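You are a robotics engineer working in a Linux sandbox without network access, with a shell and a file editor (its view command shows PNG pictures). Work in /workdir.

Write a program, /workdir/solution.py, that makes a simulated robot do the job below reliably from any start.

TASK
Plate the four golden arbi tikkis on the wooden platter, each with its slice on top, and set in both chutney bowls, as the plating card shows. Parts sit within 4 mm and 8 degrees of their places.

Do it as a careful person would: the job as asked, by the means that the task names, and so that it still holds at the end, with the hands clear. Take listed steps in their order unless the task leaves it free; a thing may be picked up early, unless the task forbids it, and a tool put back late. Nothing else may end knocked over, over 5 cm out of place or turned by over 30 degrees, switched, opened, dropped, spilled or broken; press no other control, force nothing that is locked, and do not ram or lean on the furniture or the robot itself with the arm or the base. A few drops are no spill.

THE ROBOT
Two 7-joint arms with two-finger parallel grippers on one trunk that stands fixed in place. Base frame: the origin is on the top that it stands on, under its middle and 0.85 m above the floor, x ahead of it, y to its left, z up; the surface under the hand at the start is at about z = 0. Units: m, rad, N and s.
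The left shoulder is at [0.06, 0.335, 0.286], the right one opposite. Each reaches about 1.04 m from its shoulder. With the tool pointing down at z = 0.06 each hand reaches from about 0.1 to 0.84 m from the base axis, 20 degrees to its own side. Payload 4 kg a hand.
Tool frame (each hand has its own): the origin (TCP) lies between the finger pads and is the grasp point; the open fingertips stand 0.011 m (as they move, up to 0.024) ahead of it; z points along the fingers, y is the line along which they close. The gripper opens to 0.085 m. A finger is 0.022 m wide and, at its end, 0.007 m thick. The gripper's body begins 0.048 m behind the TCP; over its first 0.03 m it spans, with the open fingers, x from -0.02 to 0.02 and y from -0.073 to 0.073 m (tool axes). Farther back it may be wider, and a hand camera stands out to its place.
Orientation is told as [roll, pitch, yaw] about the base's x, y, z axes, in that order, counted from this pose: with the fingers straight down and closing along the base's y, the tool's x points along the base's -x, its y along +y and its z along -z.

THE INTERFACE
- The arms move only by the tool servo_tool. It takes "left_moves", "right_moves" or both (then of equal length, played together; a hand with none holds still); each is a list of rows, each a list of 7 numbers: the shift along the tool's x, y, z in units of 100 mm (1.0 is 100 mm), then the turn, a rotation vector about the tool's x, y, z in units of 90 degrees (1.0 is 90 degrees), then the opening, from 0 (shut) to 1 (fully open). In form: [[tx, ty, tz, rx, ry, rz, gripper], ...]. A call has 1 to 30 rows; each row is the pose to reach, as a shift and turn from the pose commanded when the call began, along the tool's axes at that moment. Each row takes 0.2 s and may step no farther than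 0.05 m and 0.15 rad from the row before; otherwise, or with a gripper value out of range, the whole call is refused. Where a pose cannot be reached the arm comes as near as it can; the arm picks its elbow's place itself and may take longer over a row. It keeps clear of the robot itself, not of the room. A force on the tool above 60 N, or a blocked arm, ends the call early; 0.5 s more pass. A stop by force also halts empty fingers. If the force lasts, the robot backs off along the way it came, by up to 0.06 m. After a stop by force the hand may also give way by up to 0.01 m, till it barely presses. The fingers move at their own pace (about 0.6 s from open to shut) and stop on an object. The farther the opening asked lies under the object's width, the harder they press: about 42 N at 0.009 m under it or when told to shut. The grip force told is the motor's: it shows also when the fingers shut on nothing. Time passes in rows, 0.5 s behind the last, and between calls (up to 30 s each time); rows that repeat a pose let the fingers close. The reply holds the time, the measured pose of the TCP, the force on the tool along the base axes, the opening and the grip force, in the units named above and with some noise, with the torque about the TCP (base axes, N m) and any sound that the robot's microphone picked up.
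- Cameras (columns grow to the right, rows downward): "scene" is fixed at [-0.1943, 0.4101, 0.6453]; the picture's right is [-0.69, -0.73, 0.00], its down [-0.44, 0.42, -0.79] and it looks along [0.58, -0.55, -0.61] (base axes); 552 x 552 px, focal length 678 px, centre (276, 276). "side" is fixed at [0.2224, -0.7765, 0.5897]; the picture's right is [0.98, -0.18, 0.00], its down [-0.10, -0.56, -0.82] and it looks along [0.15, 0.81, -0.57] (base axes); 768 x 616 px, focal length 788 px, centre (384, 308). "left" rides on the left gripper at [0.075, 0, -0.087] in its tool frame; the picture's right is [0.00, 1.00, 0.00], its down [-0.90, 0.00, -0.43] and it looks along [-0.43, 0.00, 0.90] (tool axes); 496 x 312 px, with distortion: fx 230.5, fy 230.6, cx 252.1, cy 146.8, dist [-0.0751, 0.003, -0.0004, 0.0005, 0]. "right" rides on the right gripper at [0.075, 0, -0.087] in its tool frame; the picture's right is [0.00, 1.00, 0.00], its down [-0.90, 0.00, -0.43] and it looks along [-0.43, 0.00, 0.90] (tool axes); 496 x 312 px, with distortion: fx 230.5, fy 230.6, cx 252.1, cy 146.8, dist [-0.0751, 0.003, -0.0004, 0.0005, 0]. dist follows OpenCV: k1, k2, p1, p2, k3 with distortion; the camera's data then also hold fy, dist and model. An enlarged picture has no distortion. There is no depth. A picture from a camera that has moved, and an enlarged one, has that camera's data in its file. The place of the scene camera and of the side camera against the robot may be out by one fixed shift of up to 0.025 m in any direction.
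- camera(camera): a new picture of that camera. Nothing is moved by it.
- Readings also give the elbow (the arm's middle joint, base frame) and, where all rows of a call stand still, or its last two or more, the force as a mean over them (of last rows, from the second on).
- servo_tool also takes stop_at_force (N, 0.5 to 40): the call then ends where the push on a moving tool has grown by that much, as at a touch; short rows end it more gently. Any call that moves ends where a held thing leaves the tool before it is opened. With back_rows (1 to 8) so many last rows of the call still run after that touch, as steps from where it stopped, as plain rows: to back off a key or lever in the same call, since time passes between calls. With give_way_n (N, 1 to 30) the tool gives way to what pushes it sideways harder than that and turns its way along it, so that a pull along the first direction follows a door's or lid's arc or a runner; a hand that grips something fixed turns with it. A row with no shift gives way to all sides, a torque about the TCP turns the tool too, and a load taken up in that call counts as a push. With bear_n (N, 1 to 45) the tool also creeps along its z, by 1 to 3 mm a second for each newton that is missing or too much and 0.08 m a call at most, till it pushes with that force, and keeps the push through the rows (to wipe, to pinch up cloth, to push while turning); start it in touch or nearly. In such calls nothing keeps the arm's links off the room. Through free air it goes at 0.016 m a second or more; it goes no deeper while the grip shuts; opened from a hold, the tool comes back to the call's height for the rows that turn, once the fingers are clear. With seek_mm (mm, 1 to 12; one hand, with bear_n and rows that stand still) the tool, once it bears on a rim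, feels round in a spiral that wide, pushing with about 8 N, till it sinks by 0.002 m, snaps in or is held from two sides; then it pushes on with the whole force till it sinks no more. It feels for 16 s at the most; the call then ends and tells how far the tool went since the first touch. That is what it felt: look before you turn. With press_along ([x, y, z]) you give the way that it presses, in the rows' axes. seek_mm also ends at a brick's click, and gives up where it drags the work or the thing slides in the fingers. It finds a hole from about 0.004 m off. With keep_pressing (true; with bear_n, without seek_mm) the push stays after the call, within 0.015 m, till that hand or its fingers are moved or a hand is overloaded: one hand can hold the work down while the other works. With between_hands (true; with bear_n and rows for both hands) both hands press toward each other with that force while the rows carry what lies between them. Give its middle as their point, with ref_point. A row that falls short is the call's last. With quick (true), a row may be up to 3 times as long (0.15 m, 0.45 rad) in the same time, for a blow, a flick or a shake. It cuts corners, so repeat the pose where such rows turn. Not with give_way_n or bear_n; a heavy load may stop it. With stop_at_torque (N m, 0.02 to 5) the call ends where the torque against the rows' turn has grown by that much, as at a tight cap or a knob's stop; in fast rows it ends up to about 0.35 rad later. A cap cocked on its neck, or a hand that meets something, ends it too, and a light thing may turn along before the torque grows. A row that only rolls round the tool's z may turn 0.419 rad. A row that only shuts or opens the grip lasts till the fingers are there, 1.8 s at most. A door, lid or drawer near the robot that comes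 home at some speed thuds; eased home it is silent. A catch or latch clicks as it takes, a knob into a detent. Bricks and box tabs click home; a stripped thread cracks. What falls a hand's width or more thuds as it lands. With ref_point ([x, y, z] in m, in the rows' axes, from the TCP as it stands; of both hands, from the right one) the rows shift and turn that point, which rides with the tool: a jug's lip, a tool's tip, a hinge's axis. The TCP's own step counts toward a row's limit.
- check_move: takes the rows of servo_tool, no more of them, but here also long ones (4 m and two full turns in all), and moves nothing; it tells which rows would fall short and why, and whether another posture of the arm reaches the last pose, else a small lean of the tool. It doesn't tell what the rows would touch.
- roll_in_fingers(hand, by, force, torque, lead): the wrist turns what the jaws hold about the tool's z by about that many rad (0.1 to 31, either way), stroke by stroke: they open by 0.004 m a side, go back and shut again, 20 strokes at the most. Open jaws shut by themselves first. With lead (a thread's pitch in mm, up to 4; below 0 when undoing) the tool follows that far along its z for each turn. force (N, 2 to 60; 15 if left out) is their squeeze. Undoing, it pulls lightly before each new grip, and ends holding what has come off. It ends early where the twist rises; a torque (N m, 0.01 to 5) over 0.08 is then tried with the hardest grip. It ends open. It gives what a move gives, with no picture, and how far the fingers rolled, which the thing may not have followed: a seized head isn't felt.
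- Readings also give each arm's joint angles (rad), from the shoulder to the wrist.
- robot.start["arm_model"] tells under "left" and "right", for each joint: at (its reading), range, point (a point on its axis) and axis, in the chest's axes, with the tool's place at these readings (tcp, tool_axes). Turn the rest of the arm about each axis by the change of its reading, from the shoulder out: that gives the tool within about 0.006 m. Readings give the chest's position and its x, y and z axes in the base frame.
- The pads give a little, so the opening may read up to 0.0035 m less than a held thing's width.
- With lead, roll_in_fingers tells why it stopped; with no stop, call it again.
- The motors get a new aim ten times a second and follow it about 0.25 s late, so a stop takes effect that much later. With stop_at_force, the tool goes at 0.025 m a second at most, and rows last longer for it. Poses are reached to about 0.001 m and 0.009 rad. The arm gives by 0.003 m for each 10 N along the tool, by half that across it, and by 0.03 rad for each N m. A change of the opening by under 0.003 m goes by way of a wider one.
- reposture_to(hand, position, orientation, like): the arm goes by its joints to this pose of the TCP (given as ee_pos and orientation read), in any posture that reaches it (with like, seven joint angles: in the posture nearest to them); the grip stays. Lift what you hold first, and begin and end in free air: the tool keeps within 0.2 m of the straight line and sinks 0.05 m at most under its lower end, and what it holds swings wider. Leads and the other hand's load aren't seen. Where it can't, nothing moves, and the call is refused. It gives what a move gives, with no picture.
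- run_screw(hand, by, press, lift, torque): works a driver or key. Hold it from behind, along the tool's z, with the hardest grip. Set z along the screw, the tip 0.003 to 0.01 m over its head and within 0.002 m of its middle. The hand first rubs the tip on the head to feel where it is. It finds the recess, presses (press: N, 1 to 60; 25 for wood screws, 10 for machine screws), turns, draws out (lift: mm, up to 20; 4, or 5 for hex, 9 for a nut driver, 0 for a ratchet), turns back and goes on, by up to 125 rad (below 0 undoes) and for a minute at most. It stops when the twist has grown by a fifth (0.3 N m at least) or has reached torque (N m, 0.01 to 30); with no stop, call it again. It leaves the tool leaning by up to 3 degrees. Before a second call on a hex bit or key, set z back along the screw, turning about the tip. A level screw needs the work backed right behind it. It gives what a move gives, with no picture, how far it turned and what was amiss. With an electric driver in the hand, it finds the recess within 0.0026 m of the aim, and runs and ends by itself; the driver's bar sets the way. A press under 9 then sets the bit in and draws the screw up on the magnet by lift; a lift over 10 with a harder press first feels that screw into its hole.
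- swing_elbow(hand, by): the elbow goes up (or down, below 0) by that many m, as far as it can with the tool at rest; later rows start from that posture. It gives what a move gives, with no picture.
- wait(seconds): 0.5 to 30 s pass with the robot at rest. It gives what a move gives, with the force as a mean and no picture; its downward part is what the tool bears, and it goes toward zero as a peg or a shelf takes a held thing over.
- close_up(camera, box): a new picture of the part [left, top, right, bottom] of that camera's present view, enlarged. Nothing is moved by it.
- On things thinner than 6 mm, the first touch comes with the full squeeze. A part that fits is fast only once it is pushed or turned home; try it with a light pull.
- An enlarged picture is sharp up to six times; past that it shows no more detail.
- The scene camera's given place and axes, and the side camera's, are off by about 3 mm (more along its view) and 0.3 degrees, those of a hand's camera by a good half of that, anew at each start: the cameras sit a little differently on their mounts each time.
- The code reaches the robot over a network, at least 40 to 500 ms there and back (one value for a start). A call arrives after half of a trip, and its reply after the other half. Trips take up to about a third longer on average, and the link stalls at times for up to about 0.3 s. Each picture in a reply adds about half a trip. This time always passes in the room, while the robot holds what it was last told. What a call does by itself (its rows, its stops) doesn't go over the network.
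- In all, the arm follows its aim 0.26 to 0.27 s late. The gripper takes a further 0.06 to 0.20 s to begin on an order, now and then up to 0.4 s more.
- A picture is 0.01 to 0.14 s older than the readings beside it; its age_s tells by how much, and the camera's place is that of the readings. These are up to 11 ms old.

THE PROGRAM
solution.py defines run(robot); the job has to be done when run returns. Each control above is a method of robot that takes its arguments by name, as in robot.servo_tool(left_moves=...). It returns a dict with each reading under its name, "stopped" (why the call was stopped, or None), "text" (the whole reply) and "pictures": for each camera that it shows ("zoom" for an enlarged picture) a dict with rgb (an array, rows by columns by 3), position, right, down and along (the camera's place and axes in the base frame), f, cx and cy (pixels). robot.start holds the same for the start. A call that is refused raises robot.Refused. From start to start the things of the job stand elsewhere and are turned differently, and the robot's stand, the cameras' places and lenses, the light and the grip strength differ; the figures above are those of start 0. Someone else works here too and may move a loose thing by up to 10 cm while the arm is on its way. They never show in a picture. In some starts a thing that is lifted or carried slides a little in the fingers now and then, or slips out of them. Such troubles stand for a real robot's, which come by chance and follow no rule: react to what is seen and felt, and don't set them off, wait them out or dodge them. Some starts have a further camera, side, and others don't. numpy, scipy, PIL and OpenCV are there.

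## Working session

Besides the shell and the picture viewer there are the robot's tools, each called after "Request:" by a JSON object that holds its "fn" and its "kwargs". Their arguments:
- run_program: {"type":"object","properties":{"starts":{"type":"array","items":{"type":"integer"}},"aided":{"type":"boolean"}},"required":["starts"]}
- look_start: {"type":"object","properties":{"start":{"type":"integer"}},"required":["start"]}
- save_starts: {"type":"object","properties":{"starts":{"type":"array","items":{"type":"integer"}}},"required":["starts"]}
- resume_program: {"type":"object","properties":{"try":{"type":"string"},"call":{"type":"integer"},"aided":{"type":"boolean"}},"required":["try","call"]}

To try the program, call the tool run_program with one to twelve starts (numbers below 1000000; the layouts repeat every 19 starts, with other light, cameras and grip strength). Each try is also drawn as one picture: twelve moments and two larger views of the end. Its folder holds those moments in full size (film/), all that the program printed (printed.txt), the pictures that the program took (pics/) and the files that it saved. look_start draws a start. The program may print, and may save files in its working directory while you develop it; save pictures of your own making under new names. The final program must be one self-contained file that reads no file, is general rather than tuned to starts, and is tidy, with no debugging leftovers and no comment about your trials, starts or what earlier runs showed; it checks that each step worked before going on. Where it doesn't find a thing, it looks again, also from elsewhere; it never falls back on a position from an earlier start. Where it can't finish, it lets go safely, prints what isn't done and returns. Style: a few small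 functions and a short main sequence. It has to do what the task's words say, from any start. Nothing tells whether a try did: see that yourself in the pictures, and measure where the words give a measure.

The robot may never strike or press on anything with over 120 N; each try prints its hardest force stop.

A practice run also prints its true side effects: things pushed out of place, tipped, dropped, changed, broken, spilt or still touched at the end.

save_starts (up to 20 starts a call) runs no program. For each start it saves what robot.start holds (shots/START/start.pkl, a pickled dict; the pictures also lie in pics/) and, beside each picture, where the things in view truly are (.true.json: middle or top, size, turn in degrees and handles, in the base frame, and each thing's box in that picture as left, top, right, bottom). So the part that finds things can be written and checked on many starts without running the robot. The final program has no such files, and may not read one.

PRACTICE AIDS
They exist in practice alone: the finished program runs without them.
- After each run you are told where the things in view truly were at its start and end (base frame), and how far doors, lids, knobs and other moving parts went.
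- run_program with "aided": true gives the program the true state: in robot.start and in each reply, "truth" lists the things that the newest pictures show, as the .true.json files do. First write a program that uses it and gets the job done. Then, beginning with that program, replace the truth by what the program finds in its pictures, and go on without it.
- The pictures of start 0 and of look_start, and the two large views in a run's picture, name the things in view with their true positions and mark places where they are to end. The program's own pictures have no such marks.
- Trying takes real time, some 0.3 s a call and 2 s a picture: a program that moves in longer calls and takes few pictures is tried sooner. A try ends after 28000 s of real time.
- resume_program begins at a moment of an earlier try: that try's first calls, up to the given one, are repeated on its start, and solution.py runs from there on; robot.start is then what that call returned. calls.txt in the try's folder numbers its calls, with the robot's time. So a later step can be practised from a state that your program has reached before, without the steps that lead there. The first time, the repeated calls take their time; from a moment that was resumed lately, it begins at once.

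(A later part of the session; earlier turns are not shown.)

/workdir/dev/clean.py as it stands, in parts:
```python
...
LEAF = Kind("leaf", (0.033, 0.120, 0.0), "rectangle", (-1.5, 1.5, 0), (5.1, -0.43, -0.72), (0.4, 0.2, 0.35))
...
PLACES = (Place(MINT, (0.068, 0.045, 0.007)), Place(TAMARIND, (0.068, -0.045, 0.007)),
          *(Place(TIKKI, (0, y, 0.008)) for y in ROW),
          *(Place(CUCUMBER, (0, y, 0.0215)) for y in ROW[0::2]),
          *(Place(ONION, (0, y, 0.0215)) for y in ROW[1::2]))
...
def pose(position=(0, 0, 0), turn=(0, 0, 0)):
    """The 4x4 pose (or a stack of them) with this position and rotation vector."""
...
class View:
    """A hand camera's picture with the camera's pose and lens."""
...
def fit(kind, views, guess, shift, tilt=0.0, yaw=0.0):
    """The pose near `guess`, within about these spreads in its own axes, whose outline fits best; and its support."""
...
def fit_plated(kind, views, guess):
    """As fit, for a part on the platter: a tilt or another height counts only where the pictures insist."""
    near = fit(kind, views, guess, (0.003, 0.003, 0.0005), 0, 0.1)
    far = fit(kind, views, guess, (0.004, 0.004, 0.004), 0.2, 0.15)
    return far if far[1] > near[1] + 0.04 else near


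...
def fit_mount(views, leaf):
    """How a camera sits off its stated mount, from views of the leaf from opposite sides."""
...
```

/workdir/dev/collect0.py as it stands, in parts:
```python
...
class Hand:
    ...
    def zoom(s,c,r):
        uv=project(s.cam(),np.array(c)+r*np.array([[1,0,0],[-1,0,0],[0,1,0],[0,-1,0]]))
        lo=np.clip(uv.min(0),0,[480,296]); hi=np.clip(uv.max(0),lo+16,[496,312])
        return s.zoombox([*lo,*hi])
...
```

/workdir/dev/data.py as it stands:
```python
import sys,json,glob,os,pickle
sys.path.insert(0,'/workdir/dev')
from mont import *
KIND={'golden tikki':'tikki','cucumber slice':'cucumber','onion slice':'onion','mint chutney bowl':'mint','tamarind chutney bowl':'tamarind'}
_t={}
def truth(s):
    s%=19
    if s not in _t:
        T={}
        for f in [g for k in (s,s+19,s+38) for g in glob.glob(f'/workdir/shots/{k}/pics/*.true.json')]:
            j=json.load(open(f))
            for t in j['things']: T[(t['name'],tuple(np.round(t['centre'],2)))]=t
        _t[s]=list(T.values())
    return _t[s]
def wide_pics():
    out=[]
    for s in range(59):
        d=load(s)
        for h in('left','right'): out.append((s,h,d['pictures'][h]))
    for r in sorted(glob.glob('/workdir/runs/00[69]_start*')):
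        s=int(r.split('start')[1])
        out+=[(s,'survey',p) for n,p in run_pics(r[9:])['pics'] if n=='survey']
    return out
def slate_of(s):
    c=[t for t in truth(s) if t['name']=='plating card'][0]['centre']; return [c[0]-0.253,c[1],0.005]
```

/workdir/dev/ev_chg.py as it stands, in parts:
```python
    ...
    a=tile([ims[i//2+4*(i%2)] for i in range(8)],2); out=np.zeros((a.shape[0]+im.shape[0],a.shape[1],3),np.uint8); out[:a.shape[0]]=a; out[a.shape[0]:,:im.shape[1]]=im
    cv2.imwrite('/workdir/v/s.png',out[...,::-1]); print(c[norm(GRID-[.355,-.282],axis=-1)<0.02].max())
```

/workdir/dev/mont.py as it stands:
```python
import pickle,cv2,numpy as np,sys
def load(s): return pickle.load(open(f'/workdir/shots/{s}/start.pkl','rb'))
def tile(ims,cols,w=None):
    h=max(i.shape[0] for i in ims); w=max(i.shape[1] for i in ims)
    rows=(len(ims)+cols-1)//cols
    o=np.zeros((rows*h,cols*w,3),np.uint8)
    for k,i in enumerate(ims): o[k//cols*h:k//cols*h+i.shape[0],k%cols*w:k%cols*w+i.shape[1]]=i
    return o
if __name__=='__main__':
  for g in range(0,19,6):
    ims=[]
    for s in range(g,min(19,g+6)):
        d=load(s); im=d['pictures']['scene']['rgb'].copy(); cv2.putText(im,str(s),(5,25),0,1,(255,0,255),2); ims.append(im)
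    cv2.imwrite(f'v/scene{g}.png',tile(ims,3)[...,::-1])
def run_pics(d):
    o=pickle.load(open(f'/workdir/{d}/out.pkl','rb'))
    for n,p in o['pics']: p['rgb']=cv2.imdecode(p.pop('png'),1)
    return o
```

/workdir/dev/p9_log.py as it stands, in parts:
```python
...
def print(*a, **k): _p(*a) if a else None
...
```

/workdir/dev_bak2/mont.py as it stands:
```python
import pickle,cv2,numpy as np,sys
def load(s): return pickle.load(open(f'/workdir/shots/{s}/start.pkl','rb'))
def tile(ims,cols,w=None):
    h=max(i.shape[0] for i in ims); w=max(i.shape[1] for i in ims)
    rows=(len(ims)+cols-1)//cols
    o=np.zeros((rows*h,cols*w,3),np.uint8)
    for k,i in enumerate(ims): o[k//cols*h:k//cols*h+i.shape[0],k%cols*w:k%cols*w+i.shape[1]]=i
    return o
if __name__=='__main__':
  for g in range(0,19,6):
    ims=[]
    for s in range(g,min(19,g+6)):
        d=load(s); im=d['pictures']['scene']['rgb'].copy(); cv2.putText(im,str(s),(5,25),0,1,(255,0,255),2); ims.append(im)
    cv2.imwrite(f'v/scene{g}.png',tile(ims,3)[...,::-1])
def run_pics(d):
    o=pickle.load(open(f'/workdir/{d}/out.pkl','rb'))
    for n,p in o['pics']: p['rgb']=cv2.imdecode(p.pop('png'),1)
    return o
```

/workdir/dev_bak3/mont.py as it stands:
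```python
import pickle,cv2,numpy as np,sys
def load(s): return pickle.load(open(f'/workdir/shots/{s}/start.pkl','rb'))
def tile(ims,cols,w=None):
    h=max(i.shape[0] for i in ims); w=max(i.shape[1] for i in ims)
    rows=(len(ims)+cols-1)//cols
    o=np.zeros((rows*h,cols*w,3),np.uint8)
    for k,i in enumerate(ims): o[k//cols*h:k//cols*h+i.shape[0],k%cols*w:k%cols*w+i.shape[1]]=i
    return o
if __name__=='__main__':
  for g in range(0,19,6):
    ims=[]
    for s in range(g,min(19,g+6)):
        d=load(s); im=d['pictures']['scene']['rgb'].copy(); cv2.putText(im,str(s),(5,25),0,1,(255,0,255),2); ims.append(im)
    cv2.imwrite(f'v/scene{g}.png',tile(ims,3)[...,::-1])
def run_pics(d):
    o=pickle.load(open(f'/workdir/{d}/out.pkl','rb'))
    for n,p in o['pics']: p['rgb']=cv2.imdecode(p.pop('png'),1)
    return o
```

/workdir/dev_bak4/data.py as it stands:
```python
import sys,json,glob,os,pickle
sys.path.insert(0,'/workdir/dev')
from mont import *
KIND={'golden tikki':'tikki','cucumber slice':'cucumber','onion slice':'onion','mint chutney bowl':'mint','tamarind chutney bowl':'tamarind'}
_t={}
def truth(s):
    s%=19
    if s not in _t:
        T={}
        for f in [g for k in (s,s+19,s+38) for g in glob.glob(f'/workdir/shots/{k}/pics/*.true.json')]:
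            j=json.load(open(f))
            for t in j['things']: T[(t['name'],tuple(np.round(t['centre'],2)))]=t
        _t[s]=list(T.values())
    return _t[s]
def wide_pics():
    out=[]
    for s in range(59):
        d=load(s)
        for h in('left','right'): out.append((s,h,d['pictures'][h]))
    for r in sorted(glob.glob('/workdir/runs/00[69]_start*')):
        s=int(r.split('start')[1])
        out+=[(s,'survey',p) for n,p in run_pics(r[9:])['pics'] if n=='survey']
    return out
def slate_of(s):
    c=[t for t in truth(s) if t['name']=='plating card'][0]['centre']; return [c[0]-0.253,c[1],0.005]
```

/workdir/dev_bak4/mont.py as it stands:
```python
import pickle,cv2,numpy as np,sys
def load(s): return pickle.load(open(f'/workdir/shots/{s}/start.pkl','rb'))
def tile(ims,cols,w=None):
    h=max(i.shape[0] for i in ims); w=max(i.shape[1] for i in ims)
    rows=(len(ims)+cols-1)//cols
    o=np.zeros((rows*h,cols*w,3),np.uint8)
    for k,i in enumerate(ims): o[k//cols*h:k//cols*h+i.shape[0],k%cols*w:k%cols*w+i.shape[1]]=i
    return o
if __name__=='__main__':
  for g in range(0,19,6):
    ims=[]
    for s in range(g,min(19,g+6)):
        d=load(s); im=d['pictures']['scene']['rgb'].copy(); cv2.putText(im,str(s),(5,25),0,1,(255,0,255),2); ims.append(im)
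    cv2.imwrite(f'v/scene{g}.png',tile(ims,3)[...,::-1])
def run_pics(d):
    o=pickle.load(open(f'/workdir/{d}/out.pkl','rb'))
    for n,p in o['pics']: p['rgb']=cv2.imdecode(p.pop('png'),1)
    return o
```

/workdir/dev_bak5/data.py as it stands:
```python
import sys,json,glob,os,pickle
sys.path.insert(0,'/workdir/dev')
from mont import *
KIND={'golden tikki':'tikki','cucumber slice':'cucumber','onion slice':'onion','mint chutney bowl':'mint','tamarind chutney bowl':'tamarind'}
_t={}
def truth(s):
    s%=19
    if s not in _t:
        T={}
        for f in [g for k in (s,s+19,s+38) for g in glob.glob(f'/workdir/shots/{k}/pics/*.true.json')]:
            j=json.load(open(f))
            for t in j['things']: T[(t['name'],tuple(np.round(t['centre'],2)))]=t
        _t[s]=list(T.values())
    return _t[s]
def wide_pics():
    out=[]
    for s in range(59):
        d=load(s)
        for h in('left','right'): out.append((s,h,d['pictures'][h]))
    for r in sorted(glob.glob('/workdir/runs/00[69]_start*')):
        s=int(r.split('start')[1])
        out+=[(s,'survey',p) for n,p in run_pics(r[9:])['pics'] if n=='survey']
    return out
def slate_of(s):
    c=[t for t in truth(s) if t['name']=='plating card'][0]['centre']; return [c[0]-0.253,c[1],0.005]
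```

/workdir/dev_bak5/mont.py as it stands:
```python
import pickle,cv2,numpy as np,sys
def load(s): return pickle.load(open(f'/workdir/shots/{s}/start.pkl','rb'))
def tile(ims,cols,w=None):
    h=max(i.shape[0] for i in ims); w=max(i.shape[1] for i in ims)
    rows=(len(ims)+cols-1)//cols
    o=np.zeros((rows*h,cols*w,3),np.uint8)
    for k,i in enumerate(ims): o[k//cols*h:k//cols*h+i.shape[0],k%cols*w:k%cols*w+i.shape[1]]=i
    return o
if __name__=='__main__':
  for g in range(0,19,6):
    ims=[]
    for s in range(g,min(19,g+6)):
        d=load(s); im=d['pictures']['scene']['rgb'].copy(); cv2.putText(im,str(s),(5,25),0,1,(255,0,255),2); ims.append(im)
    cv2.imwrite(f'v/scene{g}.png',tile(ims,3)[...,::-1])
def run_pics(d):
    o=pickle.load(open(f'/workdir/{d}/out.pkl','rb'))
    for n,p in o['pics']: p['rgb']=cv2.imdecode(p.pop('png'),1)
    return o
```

Request:
{"fn": "run_program", "kwargs": {"starts": [1008,2016,3025,4033,5043,6052,7062,8071,9082,10090], "aided": false}}

```text
start 1008: the program ran to its end; ended at 529 s after 363 calls; force stops 0; side effects: none; picture: runs/024_start1008/film.png
truly, at the start (base frame, m): wooden platter middle [0.27, -0.065, 0.019], turned -90.0 degrees; golden tikki middle [0.42, 0.017, 0.022], turned -6.0 degrees; golden tikki middle [0.42, -0.049, 0.022], turned 7.0 degrees; golden tikki middle [0.42, -0.181, 0.022], turned 3.0 degrees; golden tikki middle [0.42, -0.247, 0.022], turned -8.0 degrees; cucumber slice middle [0.456, 0.237, 0.006], turned -67.0 degrees; onion slice middle [0.34, 0.096, 0.016], turned -75.0 degrees; cucumber slice middle [0.238, 0.153, 0.016], turned 180.0 degrees; onion slice middle [0.415, 0.12, 0.016], turned -90.0 degrees; mint chutney bowl middle [0.32, -0.255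, 0.025], turned -90.0 degrees; tamarind chutney bowl middle [0.205, -0.3, 0.025], turned 151.0 degrees; small black clay pot middle [0.51, -0.423, 0.042], turned -122.0 degrees; curled dried red chilli middle [0.443, -0.364, 0.007], turned -90.0 degrees; plating card middle [0.583, -0.065, 0.133], turned -90.0 degrees; smallest raw taro slice middle [0.536, -0.349, 0.004], turned -90.0 degrees; narrow raw taro slice middle [0.547, -0.37, 0.004], turned -90.0 degrees
truly, at the end (base frame, m): wooden platter middle [0.27, -0.065, 0.019], turned -90.0 degrees; golden tikki middle [0.236, -0.036, 0.036], turned -1.0 degrees; golden tikki middle [0.237, 0.023, 0.036], turned 0.0 degrees; golden tikki middle [0.237, -0.094, 0.036], turned 0.0 degrees; golden tikki middle [0.236, -0.153, 0.036], turned 180.0 degrees; cucumber slice middle [0.236, 0.023, 0.05], turned -112.0 degrees; onion slice middle [0.236, -0.153, 0.05], turned -105.0 degrees; cucumber slice middle [0.237, -0.096, 0.05], turned 165.0 degrees; onion slice middle [0.236, -0.035, 0.05], turned -120.0 degrees; mint chutney bowl middle [0.305, -0.018, 0.035], turned -75.0 degrees; tamarind chutney bowl middle [0.305, -0.109, 0.035], turned 165.0 degrees; hob's higher key middle [0.4, 0.475, 0.058], slid to -0.0 (shut 0.0, open 0.002); hob's lower key middle [0.4, 0.525, 0.058], slid to -0.0 (shut 0.0, open 0.002); enamelled steel kadai middle [0.574, 0.575, 0.104], turned -90.0 degrees; small black clay pot middle [0.51, -0.423, 0.042], turned -122.0 degrees; wooden tikki presser middle [0.28, -0.585, 0.058], turned -90.0 degrees
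truly, parts that move: hob's lower key slides from 0 (shut) to 2 (open) mm: -0 at the start, -0 to -0 on the way, -0 at the end; hob's higher key slides from 0 (shut) to 2 (open) mm: -0 at the start, -0 to -0 on the way, -0 at the end
All parts are plated.

start 2016: the program ran to its end; ended at 676 s after 390 calls; force stops 0; side effects: none; picture: runs/024_start2016/film.png
truly, at the start (base frame, m): wooden platter middle [0.22, 0.085, 0.019], turned -90.0 degrees; golden tikki middle [0.377, -0.094, 0.022], turned 37.0 degrees; golden tikki middle [0.37, 0.101, 0.022], turned 7.0 degrees; golden tikki middle [0.37, -0.031, 0.022], turned 3.0 degrees; golden tikki middle [0.368, -0.189, 0.008], turned -100.0 degrees; cucumber slice middle [0.141, 0.27, 0.016], turned 28.0 degrees; onion slice middle [0.304, 0.296, 0.016], turned -166.0 degrees; cucumber slice middle [0.215, 0.253, 0.016], turned -14.0 degrees; onion slice middle [0.4, 0.256, 0.016], turned 71.0 degrees; mint chutney bowl middle [0.27, -0.105, 0.025], turned -90.0 degrees; tamarind chutney bowl middle [0.142, -0.084, 0.025], turned -173.0 degrees; burnt tikki middle [0.37, 0.035, 0.022], turned -2.0 degrees; plating card middle [0.533, 0.085, 0.133], turned -90.0 degrees; draining tray middle [0.37, 0.035, 0.014], turned -90.0 degrees; curled dried red chilli middle [0.413, -0.227, 0.011], turned -46.0 degrees; small black clay pot middle [0.46, -0.273, 0.042], turned -122.0 degrees
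truly, at the end (base frame, m): wooden platter middle [0.22, 0.085, 0.019], turned -90.0 degrees; golden tikki middle [0.187, 0.056, 0.036], turned 0.0 degrees; golden tikki middle [0.188, 0.114, 0.036], turned 0.0 degrees; golden tikki middle [0.188, -0.005, 0.036], turned 1.0 degrees; golden tikki middle [0.187, 0.174, 0.036], turned 0.0 degrees; cucumber slice middle [0.187, 0.054, 0.05], turned 13.0 degrees; onion slice middle [0.189, 0.115, 0.05], turned -167.0 degrees; cucumber slice middle [0.187, 0.173, 0.05], turned -14.0 degrees; onion slice middle [0.187, -0.005, 0.05], turned 11.0 degrees; mint chutney bowl middle [0.256, 0.13, 0.035], turned -75.0 degrees; tamarind chutney bowl middle [0.255, 0.04, 0.035], turned -142.0 degrees; hob's higher key middle [0.35, 0.625, 0.058], slid to -0.0 (shut 0.0, open 0.002); boiled oval cream arbi middle [0.304, -0.574, 0.04]; boiled round knobbed arbi middle [0.275, -0.616, 0.054]; boiled long tapered arbi middle [0.297, -0.599, 0.035]; dry mango powder cup middle [0.306, 0.469, 0.018], turned -90.0 degrees
truly, parts that move: hob's higher key slides from 0 (shut) to 2 (open) mm: -0 at the start, -0 to -0 on the way, -0 at the end; hob's lower key slides from 0 (shut) to 2 (open) mm: -0 at the start, -0 to -0 on the way, -0 at the end
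All parts are plated.

start 3025: the program ran to its end; ended at 637 s after 466 calls; force stops 0; side effects: none; picture: runs/024_start3025/film.png
truly, at the start (base frame, m): wooden platter middle [0.194, -0.08, 0.019], turned 89.0 degrees; golden tikki middle [0.355, -0.124, 0.018], turned -103.0 degrees; golden tikki middle [0.42, -0.049, 0.022], turned 7.0 degrees; golden tikki middle [0.42, -0.181, 0.022], turned 3.0 degrees; golden tikki middle [0.42, -0.247, 0.022], turned -8.0 degrees; cucumber slice middle [0.311, 0.014, 0.016], turned 75.0 degrees; onion slice middle [0.35, 0.12, 0.016], turned -90.0 degrees; cucumber slice middle [0.267, 0.102, 0.016], turned -179.0 degrees; onion slice middle [0.282, 0.149, 0.016], turned 134.0 degrees; mint chutney bowl middle [0.32, -0.255, 0.025], turned -90.0 degrees; tamarind chutney bowl middle [0.222, -0.298, 0.025], turned 30.0 degrees; plating card middle [0.583, -0.065, 0.133], turned -90.0 degrees; burnt tikki middle [0.42, -0.115, 0.022], turned -2.0 degrees; small black clay pot middle [0.51, -0.423, 0.042], turned -122.0 degrees; draining tray middle [0.42, -0.115, 0.014], turned -90.0 degrees; slate board middle [0.33, -0.065, 0.005], turned -90.0 degrees
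truly, at the end (base frame, m): wooden platter middle [0.194, -0.08, 0.019], turned 89.0 degrees; golden tikki middle [0.229, 0.008, 0.036], turned 0.0 degrees; golden tikki middle [0.227, -0.052, 0.036], turned -1.0 degrees; golden tikki middle [0.225, -0.109, 0.036], turned -1.0 degrees; golden tikki middle [0.224, -0.171, 0.036], turned 1.0 degrees; cucumber slice middle [0.227, -0.052, 0.05], turned 59.0 degrees; onion slice middle [0.227, -0.111, 0.05], turned -121.0 degrees; cucumber slice middle [0.226, -0.171, 0.05], turned 164.0 degrees; onion slice middle [0.229, 0.007, 0.05], turned 118.0 degrees; mint chutney bowl middle [0.158, -0.126, 0.035], turned -106.0 degrees; tamarind chutney bowl middle [0.16, -0.034, 0.035], turned 31.0 degrees; small black clay pot middle [0.51, -0.423, 0.042], turned -122.0 degrees; wooden tikki presser middle [0.28, -0.585, 0.058], turned -90.0 degrees; induction hob middle [0.535, 0.575, 0.029], turned -90.0 degrees; steel spice spoon middle [0.495, -0.598, 0.006], turned -87.0 degrees; long dried red chilli middle [0.339, -0.365, 0.005], turned -90.0 degrees
All parts are plated.

start 4033: the program ran to its end; ended at 636 s after 397 calls; force stops 0; side effects: none; picture: runs/024_start4033/film.png
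truly, at the start (base frame, m): wooden platter middle [0.22, -0.015, 0.019], turned -90.0 degrees; golden tikki middle [0.37, 0.067, 0.022], turned -6.0 degrees; golden tikki middle [0.37, 0.001, 0.022], turned 7.0 degrees; golden tikki middle [0.364, -0.137, 0.022], turned 20.0 degrees; golden tikki middle [0.37, -0.197, 0.022], turned -8.0 degrees; cucumber slice middle [0.189, 0.142, 0.016], turned -159.0 degrees; onion slice middle [0.285, 0.202, 0.016], turned -96.0 degrees; cucumber slice middle [0.238, 0.194, 0.016], turned 125.0 degrees; onion slice middle [0.378, 0.18, 0.016], turned -123.0 degrees; mint chutney bowl middle [0.255, -0.186, 0.025], turned 88.0 degrees; tamarind chutney bowl middle [0.144, -0.245, 0.025], turned -73.0 degrees; small black clay pot middle [0.46, -0.373, 0.042], turned -122.0 degrees; smallest raw taro slice middle [0.486, -0.299, 0.004], turned -90.0 degrees; raw taro slice middle [0.526, -0.292, 0.007], turned -91.0 degrees; narrow raw taro slice middle [0.497, -0.32, 0.004], turned -90.0 degrees; curled dried red chilli middle [0.393, -0.314, 0.007], turned -90.0 degrees
truly, at the end (base frame, m): wooden platter middle [0.22, -0.015, 0.019], turned -90.0 degrees; golden tikki middle [0.186, 0.075, 0.036], turned 2.0 degrees; golden tikki middle [0.187, -0.044, 0.036], turned 1.0 degrees; golden tikki middle [0.187, -0.106, 0.036], turned 3.0 degrees; golden tikki middle [0.186, 0.015, 0.036], turned 2.0 degrees; cucumber slice middle [0.187, -0.045, 0.05], turned -175.0 degrees; onion slice middle [0.186, 0.016, 0.05], turned -95.0 degrees; cucumber slice middle [0.187, 0.074, 0.05], turned 125.0 degrees; onion slice middle [0.189, -0.105, 0.05], turned -168.0 degrees; mint chutney bowl middle [0.255, 0.03, 0.035], turned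 103.0 degrees; tamarind chutney bowl middle [0.255, -0.06, 0.035], turned -59.0 degrees; enamelled steel kadai middle [0.524, 0.625, 0.104], turned -90.0 degrees; small black clay pot middle [0.46, -0.373, 0.042], turned -122.0 degrees; steel spice spoon middle [0.43, -0.53, 0.006], turned -90.0 degrees; induction hob middle [0.485, 0.625, 0.029], turned -90.0 degrees; wooden tikki presser middle [0.23, -0.535, 0.058], turned -90.0 degrees
All parts are plated.

start 5043: the program ran to its end; ended at 450 s after 336 calls; force stops 0; side effects: none; picture: runs/024_start5043/film.png
truly, at the start (base frame, m): wooden platter middle [0.27, -0.065, 0.019], turned -90.0 degrees; golden tikki middle [0.418, 0.091, 0.018], turned 7.0 degrees; golden tikki middle [0.42, -0.049, 0.022], turned 7.0 degrees; golden tikki middle [0.255, -0.338, 0.008], turned 44.0 degrees; golden tikki middle [0.435, -0.178, 0.022], turned 60.0 degrees; cucumber slice middle [0.22, 0.12, 0.016], turned -90.0 degrees; onion slice middle [0.35, 0.12, 0.016], turned -90.0 degrees; cucumber slice middle [0.274, 0.138, 0.016], turned -76.0 degrees; onion slice middle [0.431, 0.152, 0.016], turned 98.0 degrees; mint chutney bowl middle [0.32, -0.255, 0.025], turned -90.0 degrees; tamarind chutney bowl middle [0.201, -0.243, 0.025], turned -177.0 degrees; plating card middle [0.583, -0.065, 0.133], turned -90.0 degrees; burnt tikki middle [0.42, -0.115, 0.022], turned -2.0 degrees; curled dried red chilli middle [0.443, -0.364, 0.007], turned -90.0 degrees; smallest raw taro slice middle [0.536, -0.349, 0.004], turned -90.0 degrees; small black clay pot middle [0.51, -0.423, 0.042], turned -122.0 degrees
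truly, at the end (base frame, m): wooden platter middle [0.27, -0.065, 0.019], turned -90.0 degrees; golden tikki middle [0.236, 0.024, 0.036], turned -2.0 degrees; golden tikki middle [0.237, -0.153, 0.036], turned 1.0 degrees; golden tikki middle [0.237, -0.035, 0.036], turned 3.0 degrees; golden tikki middle [0.237, -0.095, 0.036], turned 0.0 degrees; cucumber slice middle [0.236, -0.096, 0.05], turned -105.0 degrees; onion slice middle [0.236, -0.036, 0.05], turned -119.0 degrees; cucumber slice middle [0.237, 0.024, 0.05], turned -91.0 degrees; onion slice middle [0.237, -0.153, 0.05], turned 54.0 degrees; mint chutney bowl middle [0.304, -0.018, 0.035], turned -75.0 degrees; tamarind chutney bowl middle [0.305, -0.109, 0.035], turned -162.0 degrees; enamelled steel kadai middle [0.574, 0.575, 0.104], turned -90.0 degrees; small black clay pot middle [0.51, -0.423, 0.042], turned -122.0 degrees; wooden tikki presser middle [0.28, -0.585, 0.058], turned -90.0 degrees; induction hob middle [0.535, 0.575, 0.029], turned -90.0 degrees; steel spice spoon middle [0.493, -0.585, 0.006], turned -86.0 degrees
All parts are plated.

start 6052: the program ran to its end; ended at 597 s after 399 calls; force stops 0; side effects: none; picture: runs/024_start6052/film.png
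truly, at the start (base frame, m): wooden platter middle [0.27, -0.065, 0.019], turned -90.0 degrees; golden tikki middle [0.42, 0.017, 0.022], turned -6.0 degrees; golden tikki middle [0.345, 0.133, 0.018], turned -12.0 degrees; golden tikki middle [0.42, -0.181, 0.022], turned 3.0 degrees; golden tikki middle [0.42, -0.247, 0.022], turned -8.0 degrees; cucumber slice middle [0.22, 0.12, 0.016], turned -90.0 degrees; onion slice middle [0.489, 0.18, 0.011], turned 112.0 degrees; cucumber slice middle [0.284, 0.101, 0.016], turned -76.0 degrees; onion slice middle [0.431, 0.121, 0.016], turned -107.0 degrees; mint chutney bowl middle [0.317, -0.277, 0.025], turned -73.0 degrees; tamarind chutney bowl middle [0.192, -0.262, 0.025], turned 38.0 degrees; burnt tikki middle [0.42, -0.115, 0.022], turned -2.0 degrees; coriander powder cup middle [0.357, 0.246, 0.018], turned -90.0 degrees; draining tray middle [0.42, -0.115, 0.014], turned -90.0 degrees; plating card middle [0.583, -0.065, 0.133], turned -90.0 degrees; red chilli powder cup middle [0.29, 0.233, 0.018], turned -90.0 degrees
truly, at the end (base frame, m): wooden platter middle [0.27, -0.065, 0.019], turned -90.0 degrees; golden tikki middle [0.237, 0.023, 0.036], turned -1.0 degrees; golden tikki middle [0.237, -0.154, 0.036], turned 0.0 degrees; golden tikki middle [0.238, -0.035, 0.036], turned 0.0 degrees; golden tikki middle [0.238, -0.096, 0.036], turned 0.0 degrees; cucumber slice middle [0.237, 0.022, 0.05], turned -92.0 degrees; onion slice middle [0.237, -0.153, 0.05], turned 60.0 degrees; cucumber slice middle [0.238, -0.096, 0.05], turned -89.0 degrees; onion slice middle [0.236, -0.036, 0.05], turned -138.0 degrees; mint chutney bowl middle [0.305, -0.02, 0.035], turned -28.0 degrees; tamarind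 chutney bowl middle [0.306, -0.109, 0.035], turned 53.0 degrees; hob's higher key middle [0.4, 0.475, 0.058], slid to -0.0 (shut 0.0, open 0.002); hob's lower key middle [0.4, 0.525, 0.058], slid to -0.0 (shut 0.0, open 0.002); enamelled steel kadai middle [0.574, 0.575, 0.104], turned -90.0 degrees; small black clay pot middle [0.51, -0.423, 0.042], turned -122.0 degrees; hob's power key middle [0.4, 0.675, 0.058], slid to -0.0 (shut 0.0, open 0.002)
truly, parts that move: hob's higher key slides from 0 (shut) to 2 (open) mm: -0 at the start, -0 to -0 on the way, -0 at the end; hob's lower key slides from 0 (shut) to 2 (open) mm: -0 at the start, -0 to -0 on the way, -0 at the end; hob's power key slides from 0 (shut) to 2 (open) mm: -0 at the start, -0 to -0 on the way, -0 at the end
All parts are plated.

start 7062: the program ran to its end; ended at 488 s after 360 calls; force stops 0; side effects: none; picture: runs/024_start7062/film.png
truly, at the start (base frame, m): wooden platter middle [0.22, 0.035, 0.019], turned -90.0 degrees; golden tikki middle [0.37, 0.117, 0.022], turned -6.0 degrees; golden tikki middle [0.37, 0.051, 0.022], turned 7.0 degrees; golden tikki middle [0.367, -0.07, 0.022], turned -11.0 degrees; golden tikki middle [0.385, -0.142, 0.022], turned -41.0 degrees; cucumber slice middle [0.155, 0.232, 0.016], turned 158.0 degrees; onion slice middle [0.208, 0.194, 0.016], turned 158.0 degrees; cucumber slice middle [0.232, 0.259, 0.016], turned 104.0 degrees; onion slice middle [0.401, 0.26, 0.016], turned -126.0 degrees; mint chutney bowl middle [0.206, -0.239, 0.015], turned 157.0 degrees; tamarind chutney bowl middle [0.272, -0.157, 0.025], turned -158.0 degrees; plating card middle [0.533, 0.035, 0.133], turned -90.0 degrees; burnt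 tikki middle [0.37, -0.015, 0.022], turned -2.0 degrees; draining tray middle [0.37, -0.015, 0.014], turned -90.0 degrees; coriander powder cup middle [0.307, 0.346, 0.018], turned -90.0 degrees; smallest raw taro slice middle [0.486, -0.248, 0.004], turned -90.0 degrees
truly, at the end (base frame, m): wooden platter middle [0.22, 0.035, 0.019], turned -90.0 degrees; golden tikki middle [0.187, 0.124, 0.036], turned 0.0 degrees; golden tikki middle [0.186, -0.054, 0.036], turned 0.0 degrees; golden tikki middle [0.187, 0.005, 0.036], turned -1.0 degrees; golden tikki middle [0.187, 0.065, 0.036], turned -1.0 degrees; cucumber slice middle [0.188, 0.124, 0.05], turned 158.0 degrees; onion slice middle [0.188, 0.064, 0.05], turned 158.0 degrees; cucumber slice middle [0.188, 0.004, 0.05], turned 105.0 degrees; onion slice middle [0.188, -0.055, 0.05], turned 174.0 degrees; mint chutney bowl middle [0.255, 0.081, 0.035], turned -174.0 degrees; tamarind chutney bowl middle [0.256, -0.01, 0.035], turned -159.0 degrees; hob's higher key middle [0.35, 0.575, 0.058], slid to -0.0 (shut 0.0, open 0.002); hob's lower key middle [0.35, 0.625, 0.058], slid to -0.0 (shut 0.0, open 0.002); enamelled steel kadai middle [0.524, 0.675, 0.104], turned -90.0 degrees; steel spice spoon middle [0.43, -0.48, 0.006], turned -90.0 degrees; boiled oval cream arbi middle [0.304, -0.624, 0.04]
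truly, parts that move: hob's higher key slides from 0 (shut) to 2 (open) mm: -0 at the start, -0 to -0 on the way, -0 at the end; hob's lower key slides from 0 (shut) to 2 (open) mm: -0 at the start, -0 to -0 on the way, -0 at the end
All parts are plated.

start 8071: the program ran to its end; ended at 593 s after 429 calls; force stops 0; side effects: none; picture: runs/024_start8071/film.png
truly, at the start (base frame, m): wooden platter middle [0.214, 0.023, 0.019], turned 46.0 degrees; golden tikki middle [0.42, 0.117, 0.022], turned -6.0 degrees; golden tikki middle [0.42, 0.051, 0.022], turned 7.0 degrees; golden tikki middle [0.41, -0.081, 0.022], turned -64.0 degrees; golden tikki middle [0.405, -0.239, 0.008], turned 80.0 degrees; cucumber slice middle [0.234, 0.232, 0.016], turned -54.0 degrees; onion slice middle [0.456, 0.287, 0.011], turned -104.0 degrees; cucumber slice middle [0.296, 0.201, 0.016], turned -35.0 degrees; onion slice middle [0.415, 0.22, 0.016], turned -90.0 degrees; mint chutney bowl middle [0.32, -0.155, 0.025], turned -90.0 degrees; tamarind chutney bowl middle [0.232, -0.224, 0.02], turned 62.0 degrees; coriander powder cup middle [0.357, 0.346, 0.018], turned -90.0 degrees; plating card middle [0.583, 0.035, 0.133], turned -90.0 degrees; burnt tikki middle [0.42, -0.015, 0.022], turned -2.0 degrees; red chilli powder cup middle [0.29, 0.333, 0.018], turned -90.0 degrees; dry mango powder cup middle [0.356, 0.419, 0.018], turned -90.0 degrees
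truly, at the end (base frame, m): wooden platter middle [0.214, 0.023, 0.019], turned 46.0 degrees; golden tikki middle [0.176, -0.063, 0.036], turned -47.0 degrees; golden tikki middle [0.218, -0.021, 0.036], turned -48.0 degrees; golden tikki middle [0.258, 0.023, 0.036], turned -46.0 degrees; golden tikki middle [0.297, 0.066, 0.036], turned 137.0 degrees; cucumber slice middle [0.258, 0.022, 0.05], turned -68.0 degrees; onion slice middle [0.297, 0.064, 0.05], turned -161.0 degrees; cucumber slice middle [0.177, -0.064, 0.05], turned -33.0 degrees; onion slice middle [0.219, -0.023, 0.05], turned -133.0 degrees; mint chutney bowl middle [0.157, 0.016, 0.035], turned -88.0 degrees; tamarind chutney bowl middle [0.22, 0.08, 0.035], turned 76.0 degrees; hob's higher key middle [0.4, 0.575, 0.058], slid to -0.0 (shut 0.0, open 0.002); hob's lower key middle [0.4, 0.625, 0.058], slid to -0.0 (shut 0.0, open 0.002); boiled oval cream arbi middle [0.354, -0.624, 0.04]; wooden tikki presser middle [0.28, -0.485, 0.058], turned -90.0 degrees; dry mango powder cup middle [0.356, 0.419, 0.018], turned -90.0 degrees
truly, parts that move: hob's higher key slides from 0 (shut) to 2 (open) mm: -0 at the start, -0 to -0 on the way, -0 at the end; hob's lower key slides from 0 (shut) to 2 (open) mm: -0 at the start, -0 to -0 on the way, -0 at the end
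Setback: the mint bowl left the fingers.
All parts are plated.

start 9082: the program ran to its end; ended at 586 s after 391 calls; force stops 0; side effects: none; picture: runs/024_start9082/film.png
truly, at the start (base frame, m): wooden platter middle [0.27, -0.065, 0.019], turned -90.0 degrees; golden tikki middle [0.42, 0.017, 0.022], turned -6.0 degrees; golden tikki middle [0.42, -0.049, 0.022], turned 7.0 degrees; golden tikki middle [0.434, -0.241, 0.022], turned 2.0 degrees; golden tikki middle [0.427, -0.318, 0.014], turned 44.0 degrees; cucumber slice middle [0.206, 0.116, 0.016], turned -117.0 degrees; onion slice middle [0.466, 0.181, 0.013], turned 167.0 degrees; cucumber slice middle [0.286, 0.139, 0.016], turned -170.0 degrees; onion slice middle [0.346, 0.101, 0.016], turned -112.0 degrees; mint chutney bowl middle [0.26, -0.332, 0.015], turned 179.0 degrees; tamarind chutney bowl middle [0.193, -0.241, 0.025], turned 157.0 degrees; small black clay pot middle [0.51, -0.423, 0.042], turned -122.0 degrees; curled dried red chilli middle [0.443, -0.364, 0.007], turned -90.0 degrees; smallest raw taro slice middle [0.536, -0.349, 0.004], turned -90.0 degrees; long dried red chilli middle [0.339, -0.365, 0.005], turned -90.0 degrees; narrow raw taro slice middle [0.547, -0.37, 0.004], turned -90.0 degrees
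truly, at the end (base frame, m): wooden platter middle [0.27, -0.065, 0.019], turned -90.0 degrees; golden tikki middle [0.237, -0.095, 0.036], turned 0.0 degrees; golden tikki middle [0.236, -0.035, 0.036], turned -1.0 degrees; golden tikki middle [0.237, 0.026, 0.036], turned 0.0 degrees; golden tikki middle [0.237, -0.154, 0.036], turned 178.0 degrees; cucumber slice middle [0.237, 0.024, 0.05], turned -132.0 degrees; onion slice middle [0.238, -0.154, 0.05], turned 86.0 degrees; cucumber slice middle [0.236, -0.096, 0.05], turned 175.0 degrees; onion slice middle [0.236, -0.036, 0.05], turned -112.0 degrees; mint chutney bowl middle [0.305, -0.02, 0.035], turned -168.0 degrees; tamarind chutney bowl middle [0.306, -0.11, 0.035], turned 172.0 degrees; enamelled steel kadai middle [0.574, 0.575, 0.104], turned -90.0 degrees; small black clay pot middle [0.51, -0.423, 0.043], turned -122.0 degrees; induction hob middle [0.535, 0.575, 0.029], turned -90.0 degrees; wooden tikki presser middle [0.28, -0.585, 0.058], turned -90.0 degrees; steel spice spoon middle [0.495, -0.617, 0.006], turned -88.0 degrees
truly, parts that move: hob's higher key slides from 0 (shut) to 2 (open) mm: -0 at the start, -0 to -0 on the way, -0 at the end; hob's lower key slides from 0 (shut) to 2 (open) mm: -0 at the start, -0 to -0 on the way, -0 at the end
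Setback: the fingers did not get hold of the tikki.
All parts are plated.

start 10090: the program ran to its end; ended at 531 s after 362 calls; force stops 0; side effects: none; picture: runs/024_start10090/film.png
truly, at the start (base frame, m): wooden platter middle [0.27, -0.065, 0.019], turned -90.0 degrees; golden tikki middle [0.42, 0.017, 0.022], turned -6.0 degrees; golden tikki middle [0.42, -0.049, 0.022], turned 7.0 degrees; golden tikki middle [0.42, -0.181, 0.022], turned 3.0 degrees; golden tikki middle [0.42, -0.247, 0.022], turned -8.0 degrees; cucumber slice middle [0.456, 0.237, 0.006], turned -67.0 degrees; onion slice middle [0.34, 0.096, 0.016], turned -75.0 degrees; cucumber slice middle [0.238, 0.153, 0.016], turned 180.0 degrees; onion slice middle [0.415, 0.12, 0.016], turned -90.0 degrees; mint chutney bowl middle [0.32, -0.255, 0.025], turned -90.0 degrees; tamarind chutney bowl middle [0.205, -0.3, 0.025], turned 151.0 degrees; small black clay pot middle [0.51, -0.423, 0.042], turned -122.0 degrees; curled dried red chilli middle [0.443, -0.364, 0.007], turned -90.0 degrees; coriander powder cup middle [0.357, 0.246, 0.018], turned -90.0 degrees; plating card middle [0.583, -0.065, 0.133], turned -90.0 degrees; red chilli powder cup middle [0.29, 0.233, 0.018], turned -90.0 degrees
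truly, at the end (base frame, m): wooden platter middle [0.27, -0.065, 0.019], turned -90.0 degrees; golden tikki middle [0.236, -0.095, 0.036], turned 0.0 degrees; golden tikki middle [0.237, 0.023, 0.036], turned 1.0 degrees; golden tikki middle [0.236, -0.036, 0.036], turned 0.0 degrees; golden tikki middle [0.237, -0.153, 0.036], turned 180.0 degrees; cucumber slice middle [0.238, 0.022, 0.05], turned -112.0 degrees; onion slice middle [0.236, -0.036, 0.05], turned -103.0 degrees; cucumber slice middle [0.237, -0.095, 0.05], turned 165.0 degrees; onion slice middle [0.236, -0.153, 0.05], turned -136.0 degrees; mint chutney bowl middle [0.306, -0.019, 0.035], turned -75.0 degrees; tamarind chutney bowl middle [0.305, -0.11, 0.035], turned 166.0 degrees; small black clay pot middle [0.51, -0.423, 0.042], turned -122.0 degrees; wooden tikki presser middle [0.28, -0.585, 0.058], turned -90.0 degrees; induction hob middle [0.535, 0.575, 0.029], turned -90.0 degrees; steel spice spoon middle [0.495, -0.586, 0.006], turned -92.0 degrees; long dried red chilli middle [0.339, -0.365, 0.005], turned -90.0 degrees
All parts are plated.
```

```bash
cd /workdir; cat > dev/score.py <<'EOF'
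"""lines: 'start X Y yaw | tikkis x,y,yaw | cucumbers x,y | onions x,y | mint tamarind' in mm and degrees"""
import sys,numpy as np
for line in sys.stdin:
    if not line.strip(): continue
    head,tik,cuc,oni,bowls=[[np.array(t.split(','),float) for t in part.split()] for part in line.split('|')]
    s,X,Y,W=[h[0] for h in head]; at=lambda x,y:complex(X,Y)+complex(x,y)*np.exp(1j*np.radians(W+90))
    row=[at(-33.3,d) for d in (88.5,29.5,-29.5,-88.5)]
    e=lambda places,got:max(min(abs(complex(*g[:2])-p) for g in got) for p in places)
    print(int(s),'layout',int(s)%19,'tikki %.1f mm %.0f deg, cucumber %.1f, onion %.1f, bowls %.1f'%(e(row,tik),max(abs((t[2]-W)%180-90) for t in tik),e(row[0::2],cuc),e(row[1::2],oni),max(e([at(35,45)],bowls[:1]),e([at(35,-45)],bowls[1:]))))
EOF
python3 dev/score.py <<'EOF'
1008 270 -65 -90 | 236,-36,-1 237,23,0 237,-94,0 236,-153,180 | 236,23 237,-96 | 236,-153 236,-35 | 305,-18 305,-109
2016 220 85 -90 | 187,56,0 188,114,0 188,-5,1 187,174,0 | 187,54 187,173 | 189,115 187,-5 | 256,130 255,40
3025 194 -80 89 | 229,8,0 227,-52,-1 225,-109,-1 224,-171,1 | 227,-52 226,-171 | 227,-111 229,7 | 158,-126 160,-34
4033 220 -15 -90 | 186,75,2 187,-44,1 187,-106,3 186,15,2 | 187,-45 187,74 | 186,16 189,-105 | 255,30 255,-60
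5043 270 -65 -90 | 236,24,-2 237,-153,1 237,-35,3 237,-95,0 | 236,-96 237,24 | 236,-36 237,-153 | 304,-18 305,-109
6052 270 -65 -90 | 237,23,-1 237,-154,0 238,-35,0 238,-96,0 | 237,22 238,-96 | 237,-153 236,-36 | 305,-20 306,-109
7062 220 35 -90 | 187,124,0 186,-54,0 187,5,-1 187,65,-1 | 188,124 188,4 | 188,64 188,-55 | 255,81 256,-10
8071 214 23 46 | 176,-63,-47 218,-21,-48 258,23,-46 297,66,137 | 258,22 177,-64 | 297,64 219,-23 | 157,16 220,80
9082 270 -65 -90 | 237,-95,0 236,-35,-1 237,26,0 237,-154,178 | 237,24 236,-96 | 238,-154 236,-36 | 305,-20 306,-110
10090 270 -65 -90 | 236,-95,0 237,23,1 236,-36,0 237,-153,180 | 238,22 237,-95 | 236,-36 236,-153 | 306,-19 305,-110
EOF
md5sum solution.py runs/024_start8071/solution.py; cd dev; python3 - <<'EOF'
from mont import *
import glob
ims=[]
for s in (1008,2016,3025,4033,5043,6052,7062,8071,9082,10090):
    im=cv2.imread(sorted(glob.glob(f'/workdir/runs/024_start{s}/pics/*zoom.png'))[-1]); k=min(400/im.shape[1],280/im.shape[0]); im=cv2.resize(im,None,fx=k,fy=k,interpolation=cv2.INTER_AREA); cv2.putText(im,str(s),(5,20),0,0.6,(255,0,255),2); ims.append(im)
cv2.imwrite('/workdir/v/s.png',tile(ims,3))
EOF
```

```text
1008 layout 1 tikki 0.9 mm 1 deg, cucumber 1.5, onion 0.9, bowls 2.0
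2016 layout 2 tikki 2.0 mm 1 deg, cucumber 1.5, onion 2.4, bowls 1.0
3025 layout 4 tikki 2.6 mm 2 deg, cucumber 1.9, onion 0.9, bowls 1.6
4033 layout 5 tikki 2.5 mm 3 deg, cucumber 0.6, onion 2.7, bowls 0.0
5043 layout 8 tikki 0.9 mm 3 deg, cucumber 1.7, onion 0.9, bowls 2.2
6052 layout 10 tikki 2.0 mm 1 deg, cucumber 2.0, onion 0.9, bowls 1.4
7062 layout 13 tikki 0.9 mm 1 deg, cucumber 2.0, onion 2.0, bowls 1.0
8071 layout 15 tikki 3.5 mm 4 deg, cucumber 1.0, onion 2.5, bowls 1.2
9082 layout 0 tikki 2.5 mm 2 deg, cucumber 1.7, onion 1.4, bowls 1.0
10090 layout 1 tikki 0.9 mm 1 deg, cucumber 2.0, onion 0.9, bowls 1.4
297bed1ed7efaf25dc21c64e5e60660f  solution.py
297bed1ed7efaf25dc21c64e5e60660f  runs/024_start8071/solution.py
```

View /workdir/v/s.png

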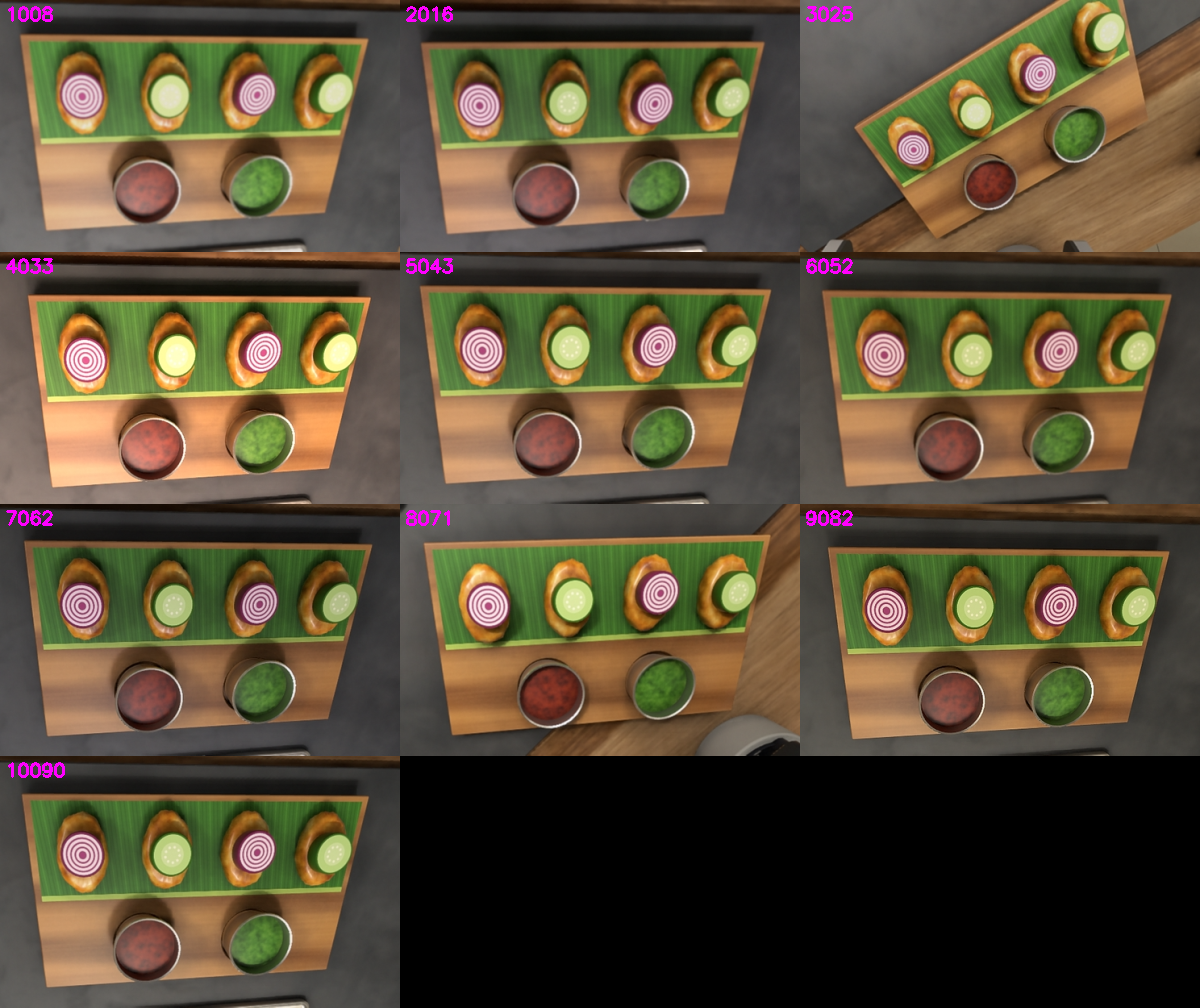

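```bash
cd /workdir/dev; cat > ev_run.py <<'EOF'
import sys,json,glob
from clean import *
from data import truth
np.set_printoptions(precision=1,suppress=True,linewidth=200)
r=sys.argv[1]; s=int(r.split('start')[1]); P=[t for t in truth(s) if t['name']=='wooden platter']; print(P)
def V(f):
    j=json.load(open(f[:-4]+'.json')); j=j.get('camera_data',j); j['rgb']=cv2.imread(f)[...,::-1]; v=View(j); v.j=j; v.f=f[-12:-4]; return v
Z=[V(f) for f in sorted(glob.glob(f'/workdir/runs/{r}/pics/*zoom.png'))]
print({k:v for k,v in Z[0].j.items() if k!='rgb'})
leaf=pose([*P[0]['centre'][:2],0.028],[0,0,np.radians(P[0]['yaw']+90)])@pose([-0.0333,0,0])
M=fit_mount(Z[:4],leaf); print('mount',M[:3,3]*1000)
plat=[v for v in Z[4:] if fit(LEAF,[v],leaf,(0.003,0.003,0.002),0,0.02)[1]>0.6]
for v in plat: v.pose=v.pose@M
print([v.f for v in plat])
for a,b in list(zip(plat[::2],plat[1::2]))[-6:]:
    L,su=fit(LEAF,[a,b],leaf,(0.004,0.004,0.001),0,0.03); out=f'{a.f} leaf {(inv(leaf)@L)[:3,3]*1000} yaw {np.degrees(np.arctan2(L[1,0],L[0,0]))-90:.2f} '
    for p in PLACES[2:6]:
        m=L@pose(p.at); T,q=fit_plated(p.kind,[a,b],m); out+=f' {(inv(m)@T)[:2,3]*1000}{q:.2f}'
    print(out,flush=True)
EOF
export MALLOC_TRIM_THRESHOLD_=1000000000 MALLOC_MMAP_THRESHOLD_=1000000000; python3 ev_run.py 024_start8071
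```

```text
[{'name': 'wooden platter', 'centre': [0.214, 0.023, 0.019], 'size': [0.25, 0.14, 0.018], 'yaw': 46.0, 'tilt': 0, 'foot_top_z': [0.01, 0.028], 'box': [66, -40, 165, 19]}]
{'position': [0.1888, -0.079, 0.2939], 'right': [-0.6984, -0.6999, -0.1494], 'down': [-0.6832, 0.5899, 0.4305], 'along': [-0.2132, 0.4027, -0.8902], 'f': 433.4, 'cx': 326.6, 'cy': 295.6, 'age_s': 0.048}
mount [ 0.2  0.7 -0.9]
['032_zoom', '034_zoom', '071_zoom', '073_zoom', '107_zoom', '110_zoom', '145_zoom', '147_zoom', '180_zoom', '182_zoom', '214_zoom', '216_zoom', '247_zoom', '250_zoom', '255_zoom', '258_zoom', '265_zoom', '267_zoom', '272_zoom', '274_zoom', '305_zoom', '307_zoom', '340_zoom', '342_zoom', '372_zoom', '375_zoom', '407_zoom', '410_zoom', '440_zoom', '442_zoom', '472_zoom', '474_zoom']
305_zoom leaf [ 3.1 -2.6  0.8] yaw 46.34  [ 0.5 -0.5]0.81 [-0.8 -0.6]0.81 [ 0.6 -0.6]0.79 [1.6 0.1]0.79
340_zoom leaf [ 2.7 -2.4  0.8] yaw 46.33  [ 0.5 -0.5]0.81 [-0.8 -0.6]0.81 [ 0.5 -0.5]0.75 [1.6 0. ]0.78
372_zoom leaf [ 2.8 -2.3  1. ] yaw 46.34  [ 0.5 -0.7]0.76 [-0.7 -0.8]0.81 [ 0.6 -0.6]0.75 [ 1.7 -0. ]0.79
407_zoom leaf [ 0.3 -0.2  0.1] yaw 46.43  [ 0.4 -0.8]0.75 [-0.9 -0.7]0.76 [ 0.6 -0.8]0.75 [ 1.7 -0.2]0.78
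440_zoom leaf [ 0.3 -0.3  0.4] yaw 46.43  [ 0.4 -0.8]0.75 [-1.  -0.8]0.75 [ 0.6 -0.7]0.75 [ 1.7 -0.2]0.78
472_zoom leaf [ 0.4 -0.3  0.2] yaw 46.49  [ 0.4 -0.7]0.75 [-1.  -0.9]0.75 [ 0.5 -0.7]0.75 [ 1.5 -0.1]0.72
```

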